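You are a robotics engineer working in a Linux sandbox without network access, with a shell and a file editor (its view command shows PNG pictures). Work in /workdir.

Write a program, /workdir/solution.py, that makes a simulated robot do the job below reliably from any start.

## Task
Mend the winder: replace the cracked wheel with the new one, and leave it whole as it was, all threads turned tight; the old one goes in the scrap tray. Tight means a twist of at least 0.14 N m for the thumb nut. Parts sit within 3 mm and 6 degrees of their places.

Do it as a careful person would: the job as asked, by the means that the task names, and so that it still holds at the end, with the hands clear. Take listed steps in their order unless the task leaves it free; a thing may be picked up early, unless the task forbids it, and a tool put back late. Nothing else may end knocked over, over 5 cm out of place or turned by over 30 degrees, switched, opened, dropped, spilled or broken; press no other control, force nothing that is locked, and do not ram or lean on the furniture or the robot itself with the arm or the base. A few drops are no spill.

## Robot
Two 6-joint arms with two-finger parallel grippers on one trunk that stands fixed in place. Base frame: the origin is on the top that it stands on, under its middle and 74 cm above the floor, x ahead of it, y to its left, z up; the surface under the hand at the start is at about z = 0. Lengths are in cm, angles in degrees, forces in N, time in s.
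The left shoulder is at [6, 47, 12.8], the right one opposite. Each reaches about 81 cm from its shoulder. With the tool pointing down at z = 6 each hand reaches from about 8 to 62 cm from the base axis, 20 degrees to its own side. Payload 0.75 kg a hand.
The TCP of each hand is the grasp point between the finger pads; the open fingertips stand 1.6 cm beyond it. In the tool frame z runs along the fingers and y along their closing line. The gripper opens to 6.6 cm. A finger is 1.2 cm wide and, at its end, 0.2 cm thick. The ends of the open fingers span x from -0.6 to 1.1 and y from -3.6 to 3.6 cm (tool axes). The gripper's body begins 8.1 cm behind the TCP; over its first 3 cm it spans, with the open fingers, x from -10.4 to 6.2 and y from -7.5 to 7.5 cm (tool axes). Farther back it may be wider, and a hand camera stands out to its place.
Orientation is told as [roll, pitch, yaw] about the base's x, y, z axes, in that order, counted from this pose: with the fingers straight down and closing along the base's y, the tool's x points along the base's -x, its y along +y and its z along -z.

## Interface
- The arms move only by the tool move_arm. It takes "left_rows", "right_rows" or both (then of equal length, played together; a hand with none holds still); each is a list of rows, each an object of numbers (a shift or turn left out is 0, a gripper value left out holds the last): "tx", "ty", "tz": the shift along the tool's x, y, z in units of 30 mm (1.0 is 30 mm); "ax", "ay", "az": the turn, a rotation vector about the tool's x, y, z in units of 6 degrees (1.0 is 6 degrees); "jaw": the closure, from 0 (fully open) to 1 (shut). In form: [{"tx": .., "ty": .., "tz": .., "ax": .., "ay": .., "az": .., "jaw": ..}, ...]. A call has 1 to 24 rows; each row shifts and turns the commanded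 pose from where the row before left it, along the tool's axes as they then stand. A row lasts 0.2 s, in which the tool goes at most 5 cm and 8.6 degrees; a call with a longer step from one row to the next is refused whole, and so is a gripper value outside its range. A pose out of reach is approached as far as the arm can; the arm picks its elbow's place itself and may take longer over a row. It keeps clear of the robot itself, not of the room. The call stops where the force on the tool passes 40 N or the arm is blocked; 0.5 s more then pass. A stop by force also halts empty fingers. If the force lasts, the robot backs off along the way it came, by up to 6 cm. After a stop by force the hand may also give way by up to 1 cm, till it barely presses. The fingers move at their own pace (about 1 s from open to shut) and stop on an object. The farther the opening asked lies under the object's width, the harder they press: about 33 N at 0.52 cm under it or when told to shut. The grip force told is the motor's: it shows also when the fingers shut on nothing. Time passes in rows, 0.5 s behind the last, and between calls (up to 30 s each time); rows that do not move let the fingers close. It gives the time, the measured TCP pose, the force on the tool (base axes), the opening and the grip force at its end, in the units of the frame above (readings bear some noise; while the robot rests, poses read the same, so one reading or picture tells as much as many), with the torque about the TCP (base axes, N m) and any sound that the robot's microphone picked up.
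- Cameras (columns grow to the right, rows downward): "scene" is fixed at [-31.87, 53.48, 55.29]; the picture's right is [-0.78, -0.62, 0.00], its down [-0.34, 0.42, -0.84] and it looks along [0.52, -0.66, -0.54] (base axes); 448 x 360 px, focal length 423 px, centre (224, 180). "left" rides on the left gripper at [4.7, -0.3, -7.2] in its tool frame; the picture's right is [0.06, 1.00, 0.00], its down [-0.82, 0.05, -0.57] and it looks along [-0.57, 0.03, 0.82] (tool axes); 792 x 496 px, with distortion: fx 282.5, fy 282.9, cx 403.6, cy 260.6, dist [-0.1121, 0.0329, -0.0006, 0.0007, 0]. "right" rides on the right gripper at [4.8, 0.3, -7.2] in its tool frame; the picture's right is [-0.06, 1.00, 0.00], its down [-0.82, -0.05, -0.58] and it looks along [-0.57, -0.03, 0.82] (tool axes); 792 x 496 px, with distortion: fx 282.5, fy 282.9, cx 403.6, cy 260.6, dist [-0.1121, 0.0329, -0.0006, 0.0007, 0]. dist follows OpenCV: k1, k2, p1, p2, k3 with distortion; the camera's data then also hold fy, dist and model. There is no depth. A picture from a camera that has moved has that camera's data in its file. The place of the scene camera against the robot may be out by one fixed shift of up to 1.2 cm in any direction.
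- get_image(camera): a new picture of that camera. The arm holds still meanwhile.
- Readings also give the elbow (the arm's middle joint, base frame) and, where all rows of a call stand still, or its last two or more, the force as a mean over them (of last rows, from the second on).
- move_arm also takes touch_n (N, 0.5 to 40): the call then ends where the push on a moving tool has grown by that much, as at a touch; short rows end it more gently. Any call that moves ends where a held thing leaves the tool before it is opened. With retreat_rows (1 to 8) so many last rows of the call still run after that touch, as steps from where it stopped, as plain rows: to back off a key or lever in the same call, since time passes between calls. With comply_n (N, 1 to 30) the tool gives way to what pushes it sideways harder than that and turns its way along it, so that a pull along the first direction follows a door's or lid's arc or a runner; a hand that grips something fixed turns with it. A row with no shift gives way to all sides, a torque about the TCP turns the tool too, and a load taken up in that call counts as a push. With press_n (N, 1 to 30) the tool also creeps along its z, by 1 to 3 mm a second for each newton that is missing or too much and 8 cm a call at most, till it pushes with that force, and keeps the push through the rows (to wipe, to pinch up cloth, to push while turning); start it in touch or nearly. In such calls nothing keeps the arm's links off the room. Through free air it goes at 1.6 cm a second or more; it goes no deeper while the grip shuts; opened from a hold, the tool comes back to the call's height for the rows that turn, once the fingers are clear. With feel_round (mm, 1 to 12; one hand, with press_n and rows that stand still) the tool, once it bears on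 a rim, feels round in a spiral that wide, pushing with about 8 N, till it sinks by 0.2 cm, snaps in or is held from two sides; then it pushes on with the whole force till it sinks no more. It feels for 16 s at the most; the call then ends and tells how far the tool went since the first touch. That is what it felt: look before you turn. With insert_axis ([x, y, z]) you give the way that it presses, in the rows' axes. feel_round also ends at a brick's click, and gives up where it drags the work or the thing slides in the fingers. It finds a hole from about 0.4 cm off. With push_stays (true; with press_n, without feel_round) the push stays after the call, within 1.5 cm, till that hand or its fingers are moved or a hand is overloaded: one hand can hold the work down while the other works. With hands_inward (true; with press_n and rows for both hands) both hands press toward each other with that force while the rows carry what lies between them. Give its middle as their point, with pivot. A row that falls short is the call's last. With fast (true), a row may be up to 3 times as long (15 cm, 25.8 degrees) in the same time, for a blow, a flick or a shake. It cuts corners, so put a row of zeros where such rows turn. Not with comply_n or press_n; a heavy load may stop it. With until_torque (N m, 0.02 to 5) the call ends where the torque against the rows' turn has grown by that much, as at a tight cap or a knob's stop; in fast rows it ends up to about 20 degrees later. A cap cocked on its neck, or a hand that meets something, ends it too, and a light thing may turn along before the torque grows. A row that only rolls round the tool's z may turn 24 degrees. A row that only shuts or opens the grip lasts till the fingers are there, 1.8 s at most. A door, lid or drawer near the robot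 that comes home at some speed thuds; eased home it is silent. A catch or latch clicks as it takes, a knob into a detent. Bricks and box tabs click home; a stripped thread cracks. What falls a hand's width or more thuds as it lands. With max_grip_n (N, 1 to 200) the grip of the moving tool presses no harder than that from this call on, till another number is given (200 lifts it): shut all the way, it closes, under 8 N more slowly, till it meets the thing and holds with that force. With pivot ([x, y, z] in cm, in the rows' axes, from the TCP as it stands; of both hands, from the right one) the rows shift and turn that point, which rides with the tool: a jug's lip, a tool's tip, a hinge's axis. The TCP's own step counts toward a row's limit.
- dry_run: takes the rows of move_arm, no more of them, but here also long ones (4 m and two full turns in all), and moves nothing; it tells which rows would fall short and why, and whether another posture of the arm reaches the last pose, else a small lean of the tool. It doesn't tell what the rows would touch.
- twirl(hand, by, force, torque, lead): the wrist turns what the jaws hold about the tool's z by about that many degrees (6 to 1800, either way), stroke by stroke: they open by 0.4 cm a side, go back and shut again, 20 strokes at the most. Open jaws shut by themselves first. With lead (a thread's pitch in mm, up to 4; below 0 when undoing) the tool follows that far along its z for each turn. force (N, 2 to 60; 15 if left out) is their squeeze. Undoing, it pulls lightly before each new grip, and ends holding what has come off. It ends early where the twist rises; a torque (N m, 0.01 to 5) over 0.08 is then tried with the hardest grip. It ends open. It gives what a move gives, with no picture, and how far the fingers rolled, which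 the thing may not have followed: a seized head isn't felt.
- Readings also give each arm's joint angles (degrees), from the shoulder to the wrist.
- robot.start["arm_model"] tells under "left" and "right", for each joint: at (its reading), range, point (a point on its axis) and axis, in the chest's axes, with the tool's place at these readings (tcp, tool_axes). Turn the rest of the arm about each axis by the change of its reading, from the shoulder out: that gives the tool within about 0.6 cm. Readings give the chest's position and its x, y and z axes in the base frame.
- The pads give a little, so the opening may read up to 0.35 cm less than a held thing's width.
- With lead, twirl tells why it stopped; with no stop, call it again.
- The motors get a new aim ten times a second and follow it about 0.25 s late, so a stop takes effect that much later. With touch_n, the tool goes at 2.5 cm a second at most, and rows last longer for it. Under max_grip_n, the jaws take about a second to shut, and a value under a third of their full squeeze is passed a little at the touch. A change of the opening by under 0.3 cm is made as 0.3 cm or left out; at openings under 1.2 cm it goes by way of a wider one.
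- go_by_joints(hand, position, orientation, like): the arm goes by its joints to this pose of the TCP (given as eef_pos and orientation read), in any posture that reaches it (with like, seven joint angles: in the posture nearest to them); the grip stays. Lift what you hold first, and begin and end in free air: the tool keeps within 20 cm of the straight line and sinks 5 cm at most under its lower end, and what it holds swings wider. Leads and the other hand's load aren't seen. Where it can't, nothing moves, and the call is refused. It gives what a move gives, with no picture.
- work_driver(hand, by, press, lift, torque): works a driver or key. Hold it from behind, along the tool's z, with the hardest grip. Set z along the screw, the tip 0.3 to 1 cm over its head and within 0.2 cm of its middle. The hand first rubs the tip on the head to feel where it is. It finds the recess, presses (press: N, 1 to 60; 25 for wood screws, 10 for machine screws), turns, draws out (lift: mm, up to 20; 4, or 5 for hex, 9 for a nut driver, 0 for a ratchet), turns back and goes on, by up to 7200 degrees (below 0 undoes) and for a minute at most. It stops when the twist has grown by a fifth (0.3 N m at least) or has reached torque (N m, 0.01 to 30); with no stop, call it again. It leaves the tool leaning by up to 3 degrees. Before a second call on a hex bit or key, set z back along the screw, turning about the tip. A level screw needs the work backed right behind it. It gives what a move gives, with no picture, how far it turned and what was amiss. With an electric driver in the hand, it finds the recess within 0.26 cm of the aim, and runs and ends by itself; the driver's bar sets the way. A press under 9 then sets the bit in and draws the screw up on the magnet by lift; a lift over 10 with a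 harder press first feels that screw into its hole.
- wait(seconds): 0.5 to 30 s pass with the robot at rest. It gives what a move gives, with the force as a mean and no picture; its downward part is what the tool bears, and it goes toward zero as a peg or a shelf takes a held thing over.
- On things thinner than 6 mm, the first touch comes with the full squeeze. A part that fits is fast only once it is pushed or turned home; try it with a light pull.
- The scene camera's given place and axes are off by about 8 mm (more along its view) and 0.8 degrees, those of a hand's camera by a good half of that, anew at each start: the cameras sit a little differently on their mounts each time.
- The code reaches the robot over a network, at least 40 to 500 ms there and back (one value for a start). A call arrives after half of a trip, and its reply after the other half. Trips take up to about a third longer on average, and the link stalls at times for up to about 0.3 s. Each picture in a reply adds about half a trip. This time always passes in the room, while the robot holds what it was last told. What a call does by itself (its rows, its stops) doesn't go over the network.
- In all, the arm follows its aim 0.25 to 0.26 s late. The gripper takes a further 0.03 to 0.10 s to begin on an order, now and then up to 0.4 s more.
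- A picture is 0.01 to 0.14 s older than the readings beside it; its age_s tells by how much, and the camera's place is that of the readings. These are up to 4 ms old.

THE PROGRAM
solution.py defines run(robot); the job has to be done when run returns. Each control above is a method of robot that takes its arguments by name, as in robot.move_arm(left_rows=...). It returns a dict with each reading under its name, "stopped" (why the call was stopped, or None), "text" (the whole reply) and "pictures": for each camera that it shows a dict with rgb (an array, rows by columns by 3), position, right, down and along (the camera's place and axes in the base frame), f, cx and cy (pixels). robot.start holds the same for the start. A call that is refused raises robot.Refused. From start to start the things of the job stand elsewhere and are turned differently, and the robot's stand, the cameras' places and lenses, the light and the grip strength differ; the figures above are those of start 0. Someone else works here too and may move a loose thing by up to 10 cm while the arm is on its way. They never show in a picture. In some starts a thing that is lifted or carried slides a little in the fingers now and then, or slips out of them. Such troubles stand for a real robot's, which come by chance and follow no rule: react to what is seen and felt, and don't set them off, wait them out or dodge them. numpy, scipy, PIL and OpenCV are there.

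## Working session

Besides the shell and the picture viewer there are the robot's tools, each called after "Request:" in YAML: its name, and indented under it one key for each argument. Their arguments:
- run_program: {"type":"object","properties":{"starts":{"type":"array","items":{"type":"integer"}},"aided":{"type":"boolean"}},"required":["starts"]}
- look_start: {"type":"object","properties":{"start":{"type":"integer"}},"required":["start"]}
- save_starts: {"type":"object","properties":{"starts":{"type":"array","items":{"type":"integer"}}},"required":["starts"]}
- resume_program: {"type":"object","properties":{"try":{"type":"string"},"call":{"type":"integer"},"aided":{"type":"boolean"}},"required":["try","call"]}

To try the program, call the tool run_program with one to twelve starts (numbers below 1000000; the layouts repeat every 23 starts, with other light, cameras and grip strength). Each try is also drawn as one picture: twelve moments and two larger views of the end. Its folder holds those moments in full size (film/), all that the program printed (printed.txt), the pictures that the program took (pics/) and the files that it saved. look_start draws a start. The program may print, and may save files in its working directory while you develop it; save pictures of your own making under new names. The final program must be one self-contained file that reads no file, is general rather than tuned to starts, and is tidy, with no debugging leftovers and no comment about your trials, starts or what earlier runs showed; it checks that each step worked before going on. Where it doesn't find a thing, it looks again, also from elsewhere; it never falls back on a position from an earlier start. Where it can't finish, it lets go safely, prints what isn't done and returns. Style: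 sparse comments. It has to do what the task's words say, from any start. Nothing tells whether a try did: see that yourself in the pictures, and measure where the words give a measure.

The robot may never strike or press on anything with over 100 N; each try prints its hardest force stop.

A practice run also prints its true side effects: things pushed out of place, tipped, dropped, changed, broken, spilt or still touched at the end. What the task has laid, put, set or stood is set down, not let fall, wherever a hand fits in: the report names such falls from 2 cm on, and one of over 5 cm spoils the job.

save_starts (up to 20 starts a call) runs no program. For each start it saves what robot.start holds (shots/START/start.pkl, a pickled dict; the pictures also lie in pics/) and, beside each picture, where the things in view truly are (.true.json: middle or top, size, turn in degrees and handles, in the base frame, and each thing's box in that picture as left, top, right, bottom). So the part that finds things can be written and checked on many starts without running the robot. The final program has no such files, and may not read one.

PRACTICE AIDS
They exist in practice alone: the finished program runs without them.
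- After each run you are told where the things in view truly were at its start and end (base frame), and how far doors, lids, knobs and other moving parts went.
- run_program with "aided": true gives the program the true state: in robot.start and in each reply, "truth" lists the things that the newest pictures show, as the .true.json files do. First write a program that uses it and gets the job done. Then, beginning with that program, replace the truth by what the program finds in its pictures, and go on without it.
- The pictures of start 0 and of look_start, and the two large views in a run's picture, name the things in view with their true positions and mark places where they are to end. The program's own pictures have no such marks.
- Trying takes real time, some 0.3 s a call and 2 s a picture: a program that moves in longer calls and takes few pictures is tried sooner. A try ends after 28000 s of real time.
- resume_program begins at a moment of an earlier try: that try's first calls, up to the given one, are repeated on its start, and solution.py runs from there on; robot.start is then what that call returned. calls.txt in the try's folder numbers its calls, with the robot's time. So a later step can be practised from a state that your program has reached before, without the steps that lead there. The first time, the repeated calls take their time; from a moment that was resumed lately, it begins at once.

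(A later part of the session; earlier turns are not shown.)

```bash
cd /workdir; cat src/h_job.py
```

```text
# ---------------------------------------------------------------- the job

PITCH = 0.125
SHORT_TURN = 30
SNUG, TIGHT = 0.06, 0.18
LIGHT_GRIP, CARRYING_GRIP, HARD_GRIP = 15, 25, 200
TIPPING = (44, -32)
TRIES = 7
LOOKOUTS = [(16, 0), (13, 22), (13, -22), (27, 33), (27, -33), (5, 28), (5, -28), (26, 12), (26, -12)]


class Job:
    def __init__(self, robot):
        self.robot = robot
        self.arms = [Arm(robot, 'left'), Arm(robot, 'right')]
        self.site = Site(self.arms)
        hub, knurl = Handle((0, 0, 2.1), 2.72, [0]), Handle((0, 0, 0.4), 2.72, [0], pad=0)
        boss = Handle((0, 0, 0.25), 2.53, [end + turn for end in (0, 180) for turn in (0, -12, 12, -24, 24)])
        knob = Handle((-5.34, 0, 1.9), 1.4)
        plate = [Handle((0, 0, 0.2), 4.13, (90, -90))] + [Handle((0, y, 0.2), 5.0, (0, 180)) for y in (-3.9, 3.9)]
        self.nut = Part('thumb nut', nut_shape(), 1.4, 0, [knurl], 6.3, rest=7.0)
        self.crank = Part('crank', crank_shape(), 6.2, 360, [boss, knob], 5.3)
        self.bridge = Part('bearing bridge', bridge_shape(), 6.7, 180, plate, 3.6, entry=5.3)
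        self.old = Part('cracked wheel', wheel_shape(ANY, BRASS), 4.2, 0, [hub], 1.8)
        self.new = Part('new wheel', wheel_shape(DARK, STEEL), 4.2, 0, [hub], 1.8)
        self.tray = Part('scrap tray', tray_shape(), 8.8, 90)
        self.eyes = Eyes(self.site, [self.nut, self.crank, self.bridge, self.old, self.new, self.tray])
        for part in (self.old, self.bridge, self.crank, self.nut):
            self.eyes.mounted[part], part.seen = flat(z=part.seat), True
        self.busy, self.aside, self.tight, self.checked = None, set(), False, False

    # ---- moving about

    def go(self, arm, poses, **options):
        done = arm.follow(poses, **options)
        self.check_hold(arm)
        ensure(done, f'the {arm.side} arm was stopped: {arm.reply["stopped"] or "out of reach"}')

    def check_hold(self, arm):
        part = arm.held
        if part and (arm.opening < part.handle.width - 0.7 or arm.squeeze < 3):
            part.T, part.seen, arm.held = arm.T @ arm.hold, False, None
            raise Miss(f'the {part.name} slipped out')

    def rise(self, arm):
        top = self.site.aloft(arm.T, arm.hull())
        if top[2, 3] > arm.T[2, 3] + 0.8:
            self.go(arm, arm.route(arm.T, top, 1.0 if arm.held else 1.5))

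    def travel(self, arm, goal):
        """Go to goal, or to straight above it if it is low."""
        if self.busy not in (None, arm):
            self.rest(self.busy)
        self.busy = arm
        self.rise(arm)
        self.go(arm, plan_path(self.site, arm, arm.T, self.site.aloft(goal, arm.hull())))

    def rest(self, arm):
        self.travel(arm, hand((27, 35 * arm.sign, 24), 0, 10))
        self.busy = None

    def lower(self, arm, T, floor, newtons):
        """Go down toward T till the tool is borne. A touch above the height floor counts only if it stays."""
        for _ in range(5):
            before = arm.T[2, 3]
            done = arm.move(T, 0.4, free=False, touch_n=newtons)
            self.check_hold(arm)
            if done or arm.T[2, 3] < floor or arm.T[2, 3] > before - 0.2:
                break
        return not done

    # ---- looking

    def survey(self):
        site, views = self.site, []
        for arm in self.arms:
            calibrated = arm.calibrate(self.robot.start['pictures'][arm.side])
            self.rest(arm)
            if not calibrated:
                arm.calibrate(self.robot.get_image(camera=arm.side)['pictures'][arm.side])
            views.append(arm.look())
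        for arm in self.arms:
            self.travel(arm, hand((20, 20 * arm.sign, 25), 0, 22))
            views.append(arm.look())
            views.append(self.find_winder(arm))
        for view in views:
            view.C = view.arm.camera(view.q)
        for view in views[3::2]:
            site.learn_wood(view)
        for view in views[::-1]:
            site.map_table(view)
        site.find_walls()
        site.find_leaflet([views[k] for k in (0, 1, 2, 4)])
        for part in (self.new, self.tray):
            any(self.eyes.search(view, part, (14, 24 * view.arm.sign), 22, False) for view in views[2::2] + views[:2])
        site.chart(self.eyes.outlines())

    def find_winder(self, arm):
        x, y = (16, 2 * arm.sign) if self.site.W is None else self.site.W[:2, 3]
        for dx, dy in ((0, 0), (0, 8), (6, 4), (-4, 10), (8, 14)):
            T = lookout(self.site, arm, (x + dx, y + dy * arm.sign))
            if T is not None:
                self.travel(arm, T)
                view = arm.look()
                if self.eyes.winder(view):
                    return view
        raise Miss('the winder is not found')

    def look_over(self, point):
        """Bring a camera over the point; gives its arm, or None if it can't get there."""
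        arm = self.busy if self.busy and abs(point[1]) < 6 else self.arms[int(point[1] < 0)]
        T = lookout(self.site, arm, point)
        if T is not None:
            self.travel(arm, T)
            return arm
        return None

    def find(self, part):
        last = (16, 0) if part.T is None else tuple(part.T[:2, 3] + next(part.sidesteps))
        for point in sorted(LOOKOUTS + [last], key=lambda p: norm(np.subtract(p, last))):
            if arm := self.look_over(point):
                view = arm.look()
                if norm(point - self.site.W[:2, 3]) < 12:
                    self.eyes.winder(view)
                if self.eyes.search(view, part, point, 20):
                    return
        raise Miss(f'the {part.name} is not found')

    def watch(self, arm, at_work=True):
        """Measure the held part and the winder."""
        view = arm.look()
        if arm.held:
            self.eyes.in_hand(view)
        if not self.eyes.winder(view):
            self.find_winder(arm)
            ensure(not at_work, 'the winder was not where it had been')
        return view

    def sight(self, arm, part):
        """Measure a thing's place; gives how far that is from where it was thought to be."""
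        before = self.eyes.where(part)
        view = self.watch(arm) if part in self.eyes.mounted else arm.look()
        part.T = self.eyes.where(part)
        part.seen = self.eyes.refit(view, part) or self.eyes.search(view, part, part.T[:, 3], 12)
        ensure(part.seen, f'the {part.name} is not where it was')
        return apart(before, part.T)

    # ---- picking and placing

    def parking(self, arm, part):
        """Places on the table. A part that was on its side is set down aslant, and topples the rest of the way."""
        self.site.chart(self.eyes.outlines(part))
        places = self.site.parking(arm, part.footprint())
        if tilt_of(part.T) > 60:
            places = [(cost, T @ part.resting((tilt, 0, 0))) for cost, T in places for tilt in (0, 30, -30)]
        return places

    def close_in(self, arm, part, G):
        """Bring the open fingers down round the part to the grip G; False if the part has moved."""
        over = flat(z=HOVER) @ G
        self.travel(arm, self.eyes.where(part) @ over)
        arm.jaws(part.handle.gap)
        if self.sight(arm, part) > 1.5 or effort(self.site, arm, part.T @ G, part.hull(inv(G)), 0.5) == np.inf:
            return False
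        self.go(arm, arm.route(arm.T, part.T @ over, 1.5))
        if self.sight(arm, part) > 1:
            return False
        T = part.T @ G
        arm.settle(part.T @ over, 0.1, 3)
        self.lower(arm, T, T[2, 3] + 0.2, 10)
        ensure(arm.T[2, 3] < T[2, 3] + 0.5, f'the fingers met something over the {part.name}')
        arm.settle(T, 0.1, 3)
        return True

    def shut(self, arm, part, newtons):
        arm.jaws(0, newtons)
        ensure(-0.45 < arm.opening - part.handle.width < 0.3, f'the fingers did not close on the {part.name}')

    def take(self, arm, part, gripped_at):
        hold = inv(gripped_at) @ self.eyes.where(part)
        arm.held, arm.hold = part, shifted(hold, (0, -apply(hold, part.handle.point + 0.4 * UP)[1], 0))
        self.eyes.mounted.pop(part, None)
        self.aside.discard(part)
        part.seen = False
        self.rise(arm)
        self.eyes.in_hand(arm.look())

    def choose_grip(self, part, goals):
        """An arm and a grip, and whether they suit one of goals(arm) or only a move to a better place."""
        solids, part.T = [] if part in self.eyes.mounted else self.eyes.solids(part), self.eyes.where(part)
        options = [(part.handles[0], goals)] + [(handle, lambda arm: self.parking(arm, part)) for handle in part.handles]
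        for part.handle, places in options:
            arm, G = plan_grip(self.site, part, part.T, places, solids)
            if arm:
                return arm, G, places is goals
        part.seen = False
        raise Miss(f'no arm can take the {part.name}')

    def pick(self, part, goals):
        for _ in range(5):
            arm, G, direct = self.choose_grip(part, goals)
            if self.close_in(arm, part, G):
                self.shut(arm, part, CARRYING_GRIP)
                self.take(arm, part, arm.T)
                if direct:
                    return arm
                self.park(arm)
        raise Miss(f'the {part.name} could not be picked up')

    def choose(self, arm, places):
        cost, place = easiest(self.site, arm, arm.held, inv(arm.hold), places, 0.5)
        ensure(cost < np.inf, f'the {arm.held.name} cannot be placed as it is held')
        return place

    def release(self, arm):
        part, T = arm.held, arm.T
        arm.jaws(part.handle.gap + 1)
        arm.held = None
        self.eyes.note(part, T @ arm.hold)
        arm.settle(raised(T, 0.2), 0.2, 2)
        self.go(arm, arm.route(arm.T, raised(T, 3.5), 1.0))
        self.sight(arm, part)

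    def set_down(self, arm, place):
        T = place @ inv(arm.hold)
        self.go(arm, arm.route(arm.T, raised(T, 4), 1.5))
        touched = self.lower(arm, raised(T, -1.5), T[2, 3] + 0.5, 6)
        ensure(touched and arm.T[2, 3] < T[2, 3] + 1.1, f'the {arm.held.name} found no clear place to lie on')
        self.release(arm)

    def carry(self, arm, place):
        self.travel(arm, place @ inv(arm.hold))
        view = arm.look()
        self.eyes.in_hand(view)
        self.eyes.map_table(view)

    def park(self, arm, places=None):
        part = arm.held
        for _ in range(4):
            place = self.choose(arm, places or self.parking(arm, part))
            self.carry(arm, place)
            if self.site.space(apply(place, part.footprint())).min() > 0.7:
                self.set_down(arm, self.choose(arm, [(0, place)]))
                return self.aside.add(part)
        raise Miss(f'there is no room for the {part.name}')

    def draw_near(self, arm, T):
        """Stop beside T, where the held part does not hide what lies under it."""
        way = (arm.T[:3, 3] - T[:3, 3]) * (0.3, 1, 0)
        if norm(way) > 4:
            self.travel(arm, shifted(self.site.aloft(T, arm.hull(), 8), way * 10 / norm(way)))

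    def tray_places(self, arm=None):
        return spins(flat(*self.tray.T[:2, 3], 0.4))

    def scrap(self, arm):
        for _ in range(3):
            self.draw_near(arm, self.choose(arm, self.tray_places()) @ inv(arm.hold))
            if self.sight(arm, self.tray) < 3:
                break
        place = self.choose(arm, self.tray_places())
        self.carry(arm, place)
        self.set_down(arm, place)

    def seats(self, part):
        return part.alike(self.site.W @ flat(z=part.rest))

    def offer(self, arm, over):
        """Hold the part at the pose over, in the winder's frame."""
        for _ in range(4):
            arm.settle(self.site.W @ over @ inv(arm.hold), 0.06, 4, arm.hold[:3, 3])
            self.watch(arm)
            if apart(self.site.W @ over, arm.T @ arm.hold) < 0.09:
                break

    def mount(self, arm):
        """Lower the held part over the axle, and let go once it is seen to be down."""
        part, site = arm.held, self.site
        seat, above = inv(site.W) @ self.choose(arm, self.seats(part)), part.entry + 0.5 - part.rest
        self.draw_near(arm, site.W @ seat @ inv(arm.hold))
        self.watch(arm, False)
        self.travel(arm, site.W @ seat @ inv(arm.hold))
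        self.watch(arm)
        for aside in ((0, 0), (0, 0), (0.12, 0), (-0.06, 0.1), (-0.06, -0.1)):
            if effort(site, arm, site.W @ seat @ inv(arm.hold), arm.hull(), 0.1) == np.inf:
                seat = inv(site.W) @ self.choose(arm, self.seats(part))
            self.offer(arm, flat(*aside, above) @ seat)
            T = site.W @ flat(*aside) @ seat @ inv(arm.hold)
            self.lower(arm, raised(T, -0.8), T[2, 3] + 0.2, 7)
            self.eyes.in_hand(arm.look())
            height = (arm.T @ arm.hold)[2, 3] - part.rest
            upside_down = part is self.nut and height < -0.45
            if height < 0.35 and not upside_down:
                return self.release(arm)
            self.go(arm, arm.route(arm.T, raised(site.W @ seat @ inv(arm.hold), above), 0.5))
            if upside_down:
                print('The nut slides past the thread; turning it over.')
                return self.turn_over(arm)
        raise Miss(f'the {part.name} does not go on')

    # ---- the nut

    def turn_over(self, arm):
        """Stand the held nut on its other face: tip it onto its side, take a new grip and tip it again."""
        nut, site = self.nut, self.site
        grips = [raised(nut.handle.grip(0, lean), 0.2) for lean in TIPPING]
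        cost, place = min(((cost + sum(effort(site, arm, T @ G, FINGERTIPS) for G in grips), T)
                           for cost, T in site.parking(arm, nut.footprint(), 40)), key=first, default=(np.inf, None))
        ensure(cost < np.inf, 'there is no room to turn the nut over')
        self.park(arm, spins(place))
        yaw = yaw_of(place)
        ensure(self.close_in(arm, nut, flat(yaw=yaw - yaw_of(nut.T)) @ grips[0]), 'the nut has moved')
        centre, nut.seen = apply(inv(arm.T), nut.T[:3, 3] + 0.75 * UP), False
        for regrip in (True, False):
            self.shut(arm, nut, CARRYING_GRIP)
            self.rock(arm, hand(apply(arm.T, centre) * (1, 1, 0) + 2.6 * UP, yaw, TIPPING[1]) @ pose(p=-centre))
            self.lower(arm, raised(arm.T, -2.4), arm.T[2, 3] - 0.9, 6)
            arm.jaws(nut.handle.gap + 1)
            if regrip:
                spot, centre = apply(arm.T, centre), 0.7 * TIP
                self.rock(arm, hand(spot, yaw, TIPPING[0]) @ pose(p=-centre))
        self.go(arm, arm.route(arm.T, raised(arm.T, 3.5), 1.0))

    def rock(self, arm, T):
        """Lean over to T on a small arc."""
        start, end = raised(arm.T, 1.5), raised(T, 1)
        self.go(arm, arm.route(arm.T, start, 1.0) + arm.route(start, end, 1.0))
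        arm.settle(end, 0.15, 3)
        arm.settle(T, 0.15, 3)

    def nut_height(self):
        return self.eyes.mounted[self.nut][2, 3] if self.nut in self.eyes.mounted else np.inf

    def nut_pose(self, yaw, lean):
        return flat(*self.site.W[:2, 3], self.nut_height(), yaw) @ self.nut.handle.grip(0, lean)

    def swing(self, arm, lean, goal, **options):
        """Turn the hand about the axle to the yaw goal; False if the nut's twist stopped it."""
        yaw = arm.heading(arm.T, arm.T[:3, :3])
        if lean:
            yaws = np.linspace(yaw, goal, int(abs(goal - yaw) / 7) + 2)[1:]
            done = arm.follow([self.nut_pose(yaw, lean) for yaw in yaws], free=arm.squeeze < 3, **options)
        else:
            done = arm.roll(goal - yaw, **options)
        ensure(done or 'torque' in str(arm.reply['stopped']), 'the hand was stopped at the nut')
        return done

    def stroke(self, arm, lean, start, end, newtons, **options):
        """Take a new grip on the nut at the yaw start and turn it to end; False if its twist stopped the hand."""
        nut = self.nut
        arm.jaws(nut.handle.gap)
        self.swing(arm, lean, start)
        self.sight(arm, nut)
        ensure(nut in self.eyes.mounted, 'the nut is not on the axle')
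        ensure(apart(arm.T, self.nut_pose(start, lean)) < 1, 'the hand has caught on something')
        arm.settle(self.nut_pose(start, lean), 0.08, 3)
        self.shut(arm, nut, newtons)
        done = self.swing(arm, lean, end, **options)
        ensure(arm.opening > nut.handle.width - 0.45, 'the fingers came off the nut')
        return done

    def reach_nut(self, arm, lean, yaw):
        ensure(self.close_in(arm, self.nut, inv(self.eyes.where(self.nut)) @ self.nut_pose(yaw, lean)), 'the nut has moved')

    def comes_up(self, arm, drag):
        """Pull lightly at the held nut; drag is the force that a free lift shows."""
        T = arm.T
        for newtons in (3.5, 5.5):
            arm.lift(0.8, free=False)
            if arm.force[2] < drag - newtons:
                arm.move(T, free=False)
                return False
        return True

    def unscrew(self):
        nut, self.tight = self.nut, False
        arm, lean, start, end = plan_strokes(self.site, nut)
        self.reach_nut(arm, lean, end)
        arm.lift(0.8)
        drag, free = arm.force[2], False
        for _ in range(int(9 * 360 / (end - start)) + 12):
            if not free:
                self.stroke(arm, lean, start, start + SHORT_TURN, HARD_GRIP)
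            free = self.stroke(arm, lean, start, end, LIGHT_GRIP, until_torque=SNUG)
            T, height = arm.T, self.nut_height() + PITCH * (end - start) / 360
            if free and height > nut.rest - 0.05 and self.comes_up(arm, drag):
                self.shut(arm, nut, CARRYING_GRIP)
                self.take(arm, nut, T)
                return arm
        raise Miss('the nut does not come off')

    def screw_on(self, nut):
        arm, lean, end, start = plan_strokes(self.site, nut)
        self.reach_nut(arm, lean, start)
        for _ in range(int(9 * 360 / (start - end)) + 12):
            if not (self.stroke(arm, lean, start, end, LIGHT_GRIP, until_torque=SNUG)
                    or self.stroke(arm, lean, start, start - SHORT_TURN, HARD_GRIP, until_torque=TIGHT)):
                break
        else:
            raise Miss('the nut does not get tight')
        binds = self.nut_height() > nut.seat + 0.4
        if not binds:
            # After a stop on torque the hand springs back a little, so the last stroke runs through.
            self.tight = self.stroke(arm, lean, start, start - SHORT_TURN, HARD_GRIP)
        arm.jaws(nut.handle.gap)
        self.go(arm, arm.route(arm.T, raised(arm.T, 3.5), 1.0))
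        if binds:
            print('The nut binds above its seat; taking it off again.')
            self.take_off(nut)

    # ---- the steps

    def scrapped(self, part):
        return part not in self.eyes.mounted and abs(apply(inv(self.tray.T), part.T[:3, 3])).max() < 2.6

    def seated(self, part):
        if part not in self.eyes.mounted:
            return False
        T = self.eyes.mounted[part]
        if part is self.nut:
            return self.tight
        return norm(T[:3, 3] - UP * part.seat) < 0.3 and tilt_of(T) < 5 and not (part.period and abs(wrap(yaw_of(T), part.period)) > 5)

    def take_off(self, part):
        if part is self.nut and part in self.eyes.mounted:
            self.park(self.unscrew())
        else:
            self.park(self.pick(part, lambda arm: self.parking(arm, part)))

    def throw_out(self, part):
        self.scrap(self.pick(part, self.tray_places))

    def put_on(self, part):
        self.mount(self.pick(part, lambda arm: self.seats(part)))

    def inspect(self, part):
        """Look once more at what may have shifted since it was placed."""
        self.find_winder(self.busy)
        self.sight(self.busy, self.crank)
        if arm := self.look_over(self.tray.T[:2, 3]):
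            self.sight(arm, self.tray)
            self.sight(arm, part)
        self.checked = True

    def let_go(self, arm):
        """Put the held part down on free table by feel alone."""
        part = arm.held
        for _, place in self.parking(arm, part):
            T = shifted(arm.T, place[:3, 3] - (arm.T @ arm.hold)[:3, 3])
            if effort(self.site, arm, raised(T, 1), arm.hull(), 0.2) < np.inf:
                self.travel(arm, T)
                break
        self.lower(arm, raised(arm.T, -apply(arm.T, arm.hull())[:, 2].min() - 1.5), 0, 6)
        part.T, arm.held = arm.T @ arm.hold, None

    def recover(self):
        """Back to empty hands, clear of everything."""
        for arm in self.arms:
            for put_down in (self.park, self.park, self.let_go, self.let_go):
                try:
                    if arm.held:
                        put_down(arm)
                    if arm is self.busy:
                        arm.jaws(min(max(arm.opening + 1, 4.2), OPEN))
                        self.rise(arm)
                    break
                except (Miss, self.robot.Refused) as trouble:
                    print('While clearing up:', trouble)

    def next_step(self):
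        """What is to be done next, and with which part; None once the job is done."""
        stack = [self.new, self.bridge, self.crank, self.nut]
        for part in stack[::-1] + [self.old]:
            if not part.seen and part.T is not None:
                return self.find, part
        sound = 0 if self.old in self.eyes.mounted else [self.seated(part) for part in stack + [self.tray]].index(False)
        for part in stack[:sound:-1]:
            if part not in self.aside:
                return self.take_off, part
        for part in (self.tray, self.new):
            if not part.seen:
                return self.find, part
        if not self.scrapped(self.old):
            return self.throw_out, self.old
        if sound == len(stack):
            return None if self.checked else (self.inspect, self.old)
        part = stack[sound]
        return (self.screw_on if part is self.nut and self.nut_height() < part.rest + 0.4 else self.put_on), part

    def mend(self):
        self.survey()
        tries = Counter()
        while step := self.next_step():
            (action, part), self.checked = step, False
            tries[step] += 1
            ensure(tries[step] <= TRIES, f'the {part.name} could not be brought to its place')
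            try:
                action(part)
            except (Miss, self.robot.Refused) as trouble:
                print('Trying again:', trouble)
                self.busy.mishaps.append(self.busy.T)
                self.recover()
        self.rest(self.busy)


def run(robot):
    job = Job(robot)
    try:
        job.mend()
        print('The winder is mended and the cracked wheel is in the scrap tray.')
    except (Miss, robot.Refused) as trouble:
        print('Not done:', trouble)
        job.recover()
```

```bash
cd /workdir; cat src/e_site.py src/g_eyes.py src/c_shapes.py
```

```text
# ---------------------------------------------------------------- the site

CELL = 0.5
TABLE = np.stack(np.meshgrid(np.arange(-4, 56, CELL), np.arange(-72, 72.1, CELL), [0.0], indexing='ij'), -1)[:, :, 0]
TENT = np.array([21.0, 9.65, 26.5])
BODY = np.array([*UNDERSIDE, *(UNDERSIDE - 4 * UP)] + [(x, y, -20) for x, y in circle(5, n=8)[0]])


class Site:
    """The winder's pose W, estimated together with both arms' joint offsets; the bare table; the leaflet."""

    def __init__(self, arms):
        self.arms, self.W, self.leaflet = arms, None, None
        self.cov = np.diag(np.r_[rad(np.tile([2, 2, 2, 3, 3, 4], 2)), 0, 0, 0] ** 2)
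        self.last = {arm: arm.q for arm in arms}
        self.wood, self.bare, self.free = {}, np.zeros(TABLE.shape[:2], bool), np.zeros(TABLE.shape[:2])

    def loosen(self, shift, turn):
        self.cov[12:, 12:] += np.diag([shift, shift, rad(turn)]) ** 2

    def sensitivity(self, arm):
        H, k = np.zeros((6, 15)), 6 * self.arms.index(arm)
        H[:, k:k + 6] = swivel(arm.T[:3, 3] - self.W[:3, 3]) @ arm.chain(arm.q + arm.offset)[1]
        H[[0, 1, 5], [12, 13, 14]] = -1
        return H

    def expect(self, arm):
        """Allow for what the joints' errors may have changed by; gives how far off the winder may then appear."""
        k = 6 * self.arms.index(arm) + np.arange(6)
        self.cov[k, k] += (rad(0.08) + abs(arm.q - self.last[arm]) * (0.015, 0.015, 0.015, 0.01, 0.01, 0.002)) ** 2
        self.last[arm] = arm.q
        self.loosen(0.02, 0.05)
        H = self.sensitivity(arm)
        return 4 * H @ self.cov @ H.T + spread((0.3, 0.3, 0.1), (0.3, 0.3, 1))

    def update(self, arm, fit):
        """Kalman step from a fit of the winder in this arm's newest picture."""
        seen, noise = inv(arm.T) @ fit.T, fit.cov + spread(0.005, 0.02)
        H, miss = self.sensitivity(arm), diff(fit.T, self.W)
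        if miss @ np.linalg.solve(H @ self.cov @ H.T + noise, miss) > 40:
            self.loosen(norm(miss[:2]), deg(abs(miss[5])))
        total = np.zeros(15)
        for _ in range(3):
            H, miss = self.sensitivity(arm), diff(arm.T @ seen, self.W)
            gain = self.cov @ H.T @ inv(H @ self.cov @ H.T + noise)
            step = gain @ (miss + H @ total) - total
            total += step
            for k, each in enumerate(self.arms):
                each.offset = each.offset + step[6 * k:6 * k + 6]
            self.W = nudge(self.W, np.array([step[12], step[13], 0, 0, 0, step[14]]))
        self.cov -= gain @ H @ self.cov

    def learn_wood(self, view):
        pts, out = rectangle(-6.5, 12.5, -6.6, 6.6, 1.4)
        ring = np.vstack([pts + 2 * out, pts + 3.5 * out])
        uv = view.project(apply(self.W, np.c_[ring, np.zeros(len(ring))]))
        self.wood[view.arm] = np.median(view.sample(view.tints()[0], uv[view.clear(uv)][None])[0], 0)

    def bare_pixels(self, view):
        chroma, sharpness = view.tints()
        bare = (norm(chroma - self.wood[view.arm], axis=2) < 0.115) & (sharpness < 0.027)
        return cv2.medianBlur(bare.astype(np.uint8), 5)

    def map_table(self, view):
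        uv = view.project(TABLE)
        seen = view.clear(uv) & (norm(TABLE - view.C[:3, 3], axis=2) < 1.6 * view.C[2, 3])
        self.bare[seen] = (view.sample(cv2.erode(self.bare_pixels(view), np.ones((3, 3))), uv) > 0)[seen]

    def chart(self, outlines):
        """Each cell's distance from the nearest thing on the map or in these outlines."""
        bare = self.bare.astype(np.uint8)
        for X in outlines + [apply(self.W, BASE.P)]:
            cv2.fillConvexPoly(bare, cv2.convexHull(np.int32((X - TABLE[0, 0])[:, 1::-1] / CELL + 0.5)), 0)
        self.free = cv2.distanceTransform(np.pad(bare, 1), cv2.DIST_L2, 5)[1:-1, 1:-1] * CELL

    def space(self, X):
        i, j = np.moveaxis((X - TABLE[0, 0])[..., :2] / CELL + 0.5, -1, 0).astype(int)
        return self.free[np.clip(i, 0, len(self.free) - 1), np.clip(j, 0, self.free.shape[1] - 1)]

    def find_walls(self):
        """A wall may stand where the bare table ends beside each arm."""
        for arm in self.arms:
            rows = (TABLE[:, 0, 0] > 19) & (TABLE[:, 0, 0] < 34)
            outer = self.bare[rows][:, ::arm.sign][:, TABLE[0, :, 1] >= 46]
            ends = 46 + CELL * np.cumprod(outer, 1).sum(1)
            arm.room = max(LEAST_ROOM, np.median(ends[ends > 48]) - 50.5 if (ends > 48).any() else 0)

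    def find_leaflet(self, views):
        """The tent-folded leaflet, if it stands beyond the winder: there the bare table ends along its front's outline."""
        along, up = np.linspace(-19, 19, 14), np.linspace(0.04, 0.4, 7)
        rings = [np.array([(x, -TENT[1] - 1.2 * d, -3.3 * min(d, 0)) for x in along]
                          + [(s * (TENT[0] + 1.2 * d), TENT[1] * (u - 1), TENT[2] * u) for s in (-1, 1) for u in up]) for d in (1.5, -0.7)]
        places = np.array([(x, y, 0) for x in np.arange(self.W[0, 3] + 16, 58) for y in np.arange(-20.0, 21)])
        masks, best = [self.bare_pixels(view) for view in views], 0.6
        for yaw in range(-114, -65, 3):
            agree, seen = np.zeros((2, len(places), len(rings[0])))
            for view, mask in zip(views, masks):
                outside, inside = (view.project(places[:, None] + apply(flat(yaw=yaw), ring)) for ring in rings)
                clear = view.clear(outside) & view.clear(inside)
                agree += clear & (view.sample(mask, outside) > view.sample(mask, inside))
                seen += clear
            score = np.minimum(*(agree[:, k].sum(1) / (seen[:, k].sum(1) + 2) for k in (slice(14), slice(14, None))))
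            score += 0.2 * agree.sum(1) / (seen.sum(1) + 2)
            if score.max() > best:
                best, self.leaflet = score.max(), flat(*places[score.argmax()], yaw)
        return best

    def clearance(self, poses, hull=FINGERTIPS):
        """The least distance of the gripper and the points hull from the leaflet, at these tool poses."""
        if self.leaflet is None:
            return np.inf
        x, y, z = np.vstack([apply(inv(self.leaflet) @ T, np.r_[BODY, hull]) for T in poses]).T
        gaps = np.array([abs(x) - TENT[0], 0.94 * (abs(y) - TENT[1] * (1 - z / TENT[2])), z - TENT[2]])
        return gaps.max(0).min()

    def off_winder(self, X):
        """Level distance of points from the winder's base."""
        x, y, _ = apply(inv(self.W), X).T
        return np.hypot(np.maximum(abs(x - 3) - 9.5, 0), np.maximum(abs(y) - 6.6, 0))

    def aloft(self, T, hull, least=0.0):
        """T, raised till the points hull (in the tool's frame) pass over the winder and the low things on the table."""
        X = apply(T, hull)
        height = 10.2 if self.W is None else np.interp(self.off_winder(X), (2, 7), (10.2, 5.8))
        return raised(T, max(least, (height - X[:, 2]).max()))

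    def headroom(self, T):
        """How far the gripper's body is above the winder and the low things on the table."""
        X = apply(T, UNDERSIDE)
        return (X[:, 2] - np.where(self.off_winder(X) < 1.5, 7.2, np.where(self.space(X) < 1.5, 3.3, 0))).min()

    def parking(self, arm, footprint, count=6):
        """Places for a thing on the bare table, each with a cost: near, roomy and easy to get to is best."""
        spots, axle = TABLE[::3, ::3].reshape(-1, 3), self.W[:3, 3]
        x, y = spots[:, 0] - 6, 47 - spots[:, 1] * arm.sign
        spots = spots[(self.space(spots) > 3) & (abs(np.hypot(x, y) - 37) < 15) & (y > 0) & (x > 4)]
        turns = [flat(yaw=yaw) for yaw in range(0, 360, 15)]
        room = np.array([self.space(spots[:, None] + apply(T, footprint)).min(1) for T in turns]).T
        way = axle + (spots - axle)[:, None] * np.linspace(0, 1, 12)[:, None]
        cost = norm(spots - axle, axis=1) * (0.15 + 0.1 * np.maximum(0, 4 - self.space(way)).mean(1))
        cost += np.maximum(0, 20 - 0.24 * spots[:, 1] * arm.sign - spots[:, 0])
        cost += [4 * max(0, 5 - self.clearance([hand(spot + UP * 2, 0)])) for spot in spots]
        cost = np.where(room > 1.2, cost[:, None] + 2 * np.maximum(0, 4 - room), np.inf)
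        places = []
        for _ in range(count):
            if (cost < np.inf).any():
                k = cost.min(1).argmin()
                places += [(c, shifted(T, spots[k])) for c, T in zip(cost[k], turns) if c < np.inf]
                cost[norm(spots - spots[k], axis=1) < 4] = np.inf
        return sorted(places, key=first)


# ---------------------------------------------------------------- finding things

class Eyes:
    """Keeps track of the winder and the loose things. A mounted part's pose is kept in the winder's frame."""

    def __init__(self, site, things):
        self.site, self.things, self.mounted = site, things, {}

    def where(self, part):
        return self.site.W @ self.mounted[part] if part in self.mounted else part.T

    def note(self, part, T):
        if tilt_of(T) < 3 + 14 / part.radius:
            top = UP * part.shape.P[:, 2].mean()
            T = flat(*apply(T, top) - top, yaw_of(T))
        local = inv(self.site.W) @ T
        part.T, part.seen = T, True
        self.mounted.pop(part, None)
        if norm(local[:2, 3]) < 0.7 and local[2, 3] > part.seat - 0.6:
            self.mounted[part] = local

    def cover(self, arm, but=None):
        """The things that may hide edges from this arm's camera."""
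        return [(part.shape, self.where(part)) for part in self.mounted if part is not but] + arm.load()

    def winder(self, view):
        """Refit the winder in this picture, searching all of it if need be."""
        site, arm = self.site, view.arm
        fit = Fit(None) if site.W is None else best_fit(view, BASE, [site.W], site.expect(arm), self.cover(arm))
        if fit.support < 0.6 or fit.merit < 14:
            whole = Shape((BASE, 0), *[(part.shape, T[2, 3]) for part, T in self.mounted.items()])
            guesses = candidates(view, BASE, (16, 0), 24, [flat(yaw=yaw) for yaw in range(0, 360, 6)], 0.6, 4)
            cov = spread((2, 2, 0.01), (0.01, 0.01, 6)) + spread(1, 4, arm.T[:3, 3] - guesses[0][:3, 3])
            fit = best_fit(view, whole, guesses, cov, arm.load())
            if fit.support < 0.6 or fit.count < 80:
                return False
            if site.W is None:
                site.W = flat(*fit.T[:2, 3], 0, yaw_of(fit.T))
                site.loosen(10, 20)
                site.expect(arm)
        site.update(arm, fit)
        view.C = arm.camera(view.q)
        return True

    def outlines(self, but=None):
        return [apply(part.T, part.shape.P) for part in self.things if part.seen and part is not but and part not in self.mounted]

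    def solids(self, but):
        """Everything else whose place is known."""
        return [(BASE, self.site.W)] + [(part.shape, self.where(part)) for part in self.things if part.seen and part is not but]

    def plausible(self, view, part, fit, support=0.6):
        if part.handles and blocked(self.solids(part), apply(fit.T, part.shape.skin) - 0.5 * UP, 0.3 * UP).mean() > 0.4:
            return False
        return (fit.support > support and fit.count > 20 and -1.2 < fit.T[2, 3] < 9
                and not view.off_colour(part.shape, fit.T, self.cover(view.arm, part)))

    def refit(self, view, part):
        """Refit a thing near its last place."""
        cov = spread((0.08, 0.08, 0.4), (1.5, 1.5, 5)) if part in self.mounted else spread((1, 1, 0.6), (4, 4, 6))
        fit = best_fit(view, part.shape, [self.where(part)], cov, self.cover(view.arm, part))
        if self.plausible(view, part, fit, 0.5 if part in self.mounted else 0.6):
            self.note(part, fit.T)
            return True
        return False

    def search(self, view, part, centre, radius, fallen=True):
        """Look for a thing within radius of centre: on the table, and if it may have fallen, higher up or aslant."""
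        self.mounted.pop(part, None)
        rounds, axle = [(centre, radius, part.attitudes(0.4))], self.site.W[:2, 3]
        if fallen and part.handles:
            rounds += [(axle, 1, part.attitudes(part.seat + 0.3))] + [(centre, 14, part.attitudes(z)) for z in (2.4, 4.4)]
            rounds += [(centre, 11, part.attitudes(z, (12, 25, 38, 50))) for z in (0.4, 2.4)] + [(centre, 14, part.sides(0.3))]
        best = Fit(None)
        for middle, reach, attitudes in rounds:
            if best.support < 0.8:
                count = min(10, 4 + len(attitudes) // 12)
                for T in candidates(view, part.shape, middle, reach, attitudes, 0.2 + 0.045 * part.radius, count):
                    fit = best_fit(view, part.shape, [T], spread((1.5, 1.5, 0.9), 7), self.cover(view.arm))
                    if fit.merit > best.merit and fit.count > len(part.shape.P) / 4 and self.plausible(view, part, fit):
                        best = fit
        if best.merit:
            turn = yaw_of(inv(best.T) @ part.T) if part.period and part.T is not None else 0
            self.note(part, best.T @ flat(yaw=turn - wrap(turn, part.period or 360)))
        return best.merit > 0

    def map_table(self, view):
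        """Bring the map up to date round the held part."""
        view = copy.copy(view)
        view.mask = view.mask.copy()
        outline = cv2.convexHull(view.project(apply(view.arm.T, view.arm.hull())).astype(np.int32))
        cv2.fillConvexPoly(view.mask, outline, 1)
        view.mask = cv2.dilate(view.mask, np.ones((21, 21), np.uint8))
        self.site.map_table(view)
        self.site.chart(self.outlines())

    def in_hand(self, view):
        """Refit the held part, which may have slid or swung between the fingers."""
        arm, view = view.arm, copy.copy(view)
        view.C, lever = arm.mount, TIP - 0.3 * UP - arm.hold[:3, 3]
        fit = best_fit(view, arm.held.shape, [arm.hold], spread((0.3, 0.06, 0.3), (1, 4, 1.5), lever))
        if fit.support < 0.7:
            guesses = [nudge(arm.hold, swivel(lever) @ (x, 0, z, 0, rad(swing), 0))
                       for x in (-0.4, 0, 0.4) for z in (-0.3, 0.3) for swing in (-16, 0, 16)]
            guesses += [T @ flat(yaw=yaw) for T in guesses[6:12] for yaw in (-26, -13, 13, 26) if arm.held.period]
            again = best_fit(view, arm.held.shape, guesses, spread((0.4, 0.1, 0.4), (3, 10, 4), lever))
            fit = again if again.merit > 1.15 * fit.merit else fit
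        ensure(fit.support > 0.5, f'the {arm.held.name} is not seen in the hand')
        arm.hold = fit.T


# ---------------------------------------------------------------- the things

AXLE_TOP = 7.7
STEEL, BRASS = (0.02, 0.02), (0.14, 0.43)


def finger_shape(opening):
    S = Shape()
    for s in (-1, 1):
        for a, b, out, n in (((-0.08, -0.006, 1.607), (0.62, -0.006, 1.607), (0, 0, 1), 5),
                             ((-0.273, 0.016, 1.35), (-2.351, 0.599, -4.3), (-1, 0, 0), 30),
                             ((0.866, 0.3, 1.3), (1.453, 1.655, -1.7), (0, 1, 0), 16),
                             ((2.354, 1.1, -4.327), (2.51, 2.6, -4.327), (1, 0, 1), 12)):
            a, b = (np.add(p, (0, opening / 2, 0)) * (1, s, 1) for p in (a, b))
            S.line(a, b, n, np.multiply(out, (1, s, 1)), DARK)
    return S


def mask_fingers(view, tool, opening):
    blade = [(-0.4, -0.03, 1.7), (0.8, -0.03, 1.7), (0.8, 0.25, 1.7), (-0.4, 0.25, 1.7), (-2.7, 0.6, -5),
             (2.1, 0.6, -4), (2.1, 2.9, -4), (-2.7, 3, -5)]
    knuckle = [(2.4, 0.5, -4.2), (2.6, 4.2, -4.2), (3.1, 0.5, -5), (3.1, 4.2, -5), (-2, 0.7, -6), (-2, 4.2, -6), (2.5, 4.2, -6)]
    for s in (-1, 1):
        for hull in (blade, knuckle):
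            X = np.add(hull, (0, opening / 2, 0)) * (1, s, 1)
            X = (X[:, None] + X[None]).reshape(-1, 3) / 2
            cv2.fillConvexPoly(view.mask, cv2.convexHull(view.project(apply(tool, X)).astype(np.int32)), 1)
    view.mask = cv2.dilate(view.mask, np.ones((5, 5), np.uint8))


def base_shape():
    """The winder without its loose parts; the origin is under the axle and x points to the spool pin's end."""
    S = Shape()
    S.silhouette(rectangle(-6.48, 12.48, -6.58, 6.58, 1.43, (36, 26)), 0, 1.38, GREEN)
    S.edge(rectangle(3.9, 10.5, -5.95, -4.85, 0, (14, 3)), 1.49, YELLOW)
    S.edge(circle(1.3, 10.2, 3.8, 20), 1.49, RED)
    S.edge(circle(0.8, 10, -2.8, 12), 2.99, ANY, -1)
    S.edge(circle(1.03, 5.45, 0, 16), 4.33, ANY, -1)
    S.edge(circle(1.08, n=20), 1.75, YELLOW)
    S.edge(circle(0.295, n=10), AXLE_TOP, LIGHT)
    for y in (-5.41, 5.41):
        S.edge(circle(0.148, 0, y, 8), 5.16, LIGHT)
        S.edge(circle(0.78, 0, y, 12), 3.6)
        S.cylinders += [(0, y, 0.75, 1.4, 3.55), (0, y, 0.3, 3.5, 4.9)]
    S.cylinders += [(0, 0, 0.5, 1.8, 7.4), (5.45, 0, 1, 1, 4.2), (10.2, 3.8, 0.25, 1.4, 6.5), (10, -2.8, 0.8, 1.4, 2.85)]
    S.boxes += [np.array([(-6.2, -6.3, -2), (12.2, 6.3, 1.3)])]
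    return S


def wheel_shape(tyre, tint):
    S = Shape()
    S.silhouette(circle(4.2, n=60), 0.4, 1.02, tyre)
    S.edge(circle(3.7, n=60), 1.28, LIGHT)
    S.edge(circle(3.3, n=40), 1.28, DARK)
    S.edge(circle(1.36, n=24), 3.48)
    S.edge(circle(0.535, n=16), 3.48, DARK)
    S.paint(np.r_[circle(0.95, n=8)[0], circle(2.6, n=8)[0]], [3.48] * 8 + [1] * 8, tint, 0.22)
    S.cylinders += [(0, 0, 4.1, 0.2, 0.8), (0, 0, 1.36, 0, 3.4)]
    return S


def bridge_shape():
    S = Shape()
    S.silhouette(rectangle(-2.1, 2.1, -6.4, 6.4, 0, (8, 24)), 0.1, 1.03)
    S.edge(circle(1.5, n=32), 1.03)
    S.paint([(x, y) for x in (-1.2, 1.2) for y in (-5, -3.7, -2.4, 2.4, 3.7, 5)], 1.03, (-0.3, 0.15), 0.25)
    for s in (-1, 1):
        S.edge(circle(0.385, 0, 5.41 * s, 10), 1.03, DARK)
        S.boxes += [np.sort([(-2.05, 1.5 * s, 0), (2.05, 6.35 * s, 0.95)], 0), np.sort([(1.5 * s, -1.5, 0), (2.05 * s, 1.5, 0.95)], 0)]
    return S


def crank_shape():
    S = Shape()
    S.edge(arc(circle(1.3, n=32), lambda out: abs(out[:, 1]) > 0.45), 1.04)
    S.edge(circle(0.528, n=16), 1.04, DARK)
    S.edge(arc(circle(1.48, 3.59, 0, 32), lambda out: out[:, 0] > -0.9), 0.96)
    S.edge(segment((-4.6, -0.565), (-1.4, -0.565), 10), 0.95)
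    S.edge(segment((-1.4, 0.565), (-4.6, 0.565), 10), 0.95)
    S.edge(circle(0.6, -5.34, 0, 12), 3.72, ANY, -1)
    S.paint(np.r_[circle(0.8, 3.6, 0, 6)[0], circle(0.9, n=6)[0], [(-2, 0), (-3, 0)]], 1, STEEL, 0.2)
    S.boxes += [np.array([(-6, -0.5, 0.1), (3, 0.5, 0.8)])]
    S.cylinders += [(0, 0, 1.25, 0, 0.9), (3.6, 0, 1.43, 0, 0.9), (-5.4, 0, 0.7, 0.7, 3.6)]
    return S


def nut_shape():
    S = Shape()
    S.edge(circle(1.308, n=36), 1.5)
    S.edge(circle(1.37, n=28), 0.15, ANY, 1)
    S.edge(circle(0.43, n=18), 1.5)
    S.paint(circle(0.87, n=12)[0], 1.5, (0.22, 0.9), 0.45)
    S.cylinders += [(0, 0, 1.3, 0, 1.45)]
    return S


def tray_shape():
    S = Shape()
    S.silhouette(rectangle(-6.5, 6.5, -6.5, 6.5, 1.0, (20, 20)), 0, 2.6, RED)
    for s in (-1, 1):
        S.boxes += [np.sort([(6 * s, -6, 0), (6.4 * s, 6, 2.5)], 0), np.sort([(-6, 6 * s, 0), (6, 6.4 * s, 2.5)], 0)]
    return S


BASE = base_shape()
```

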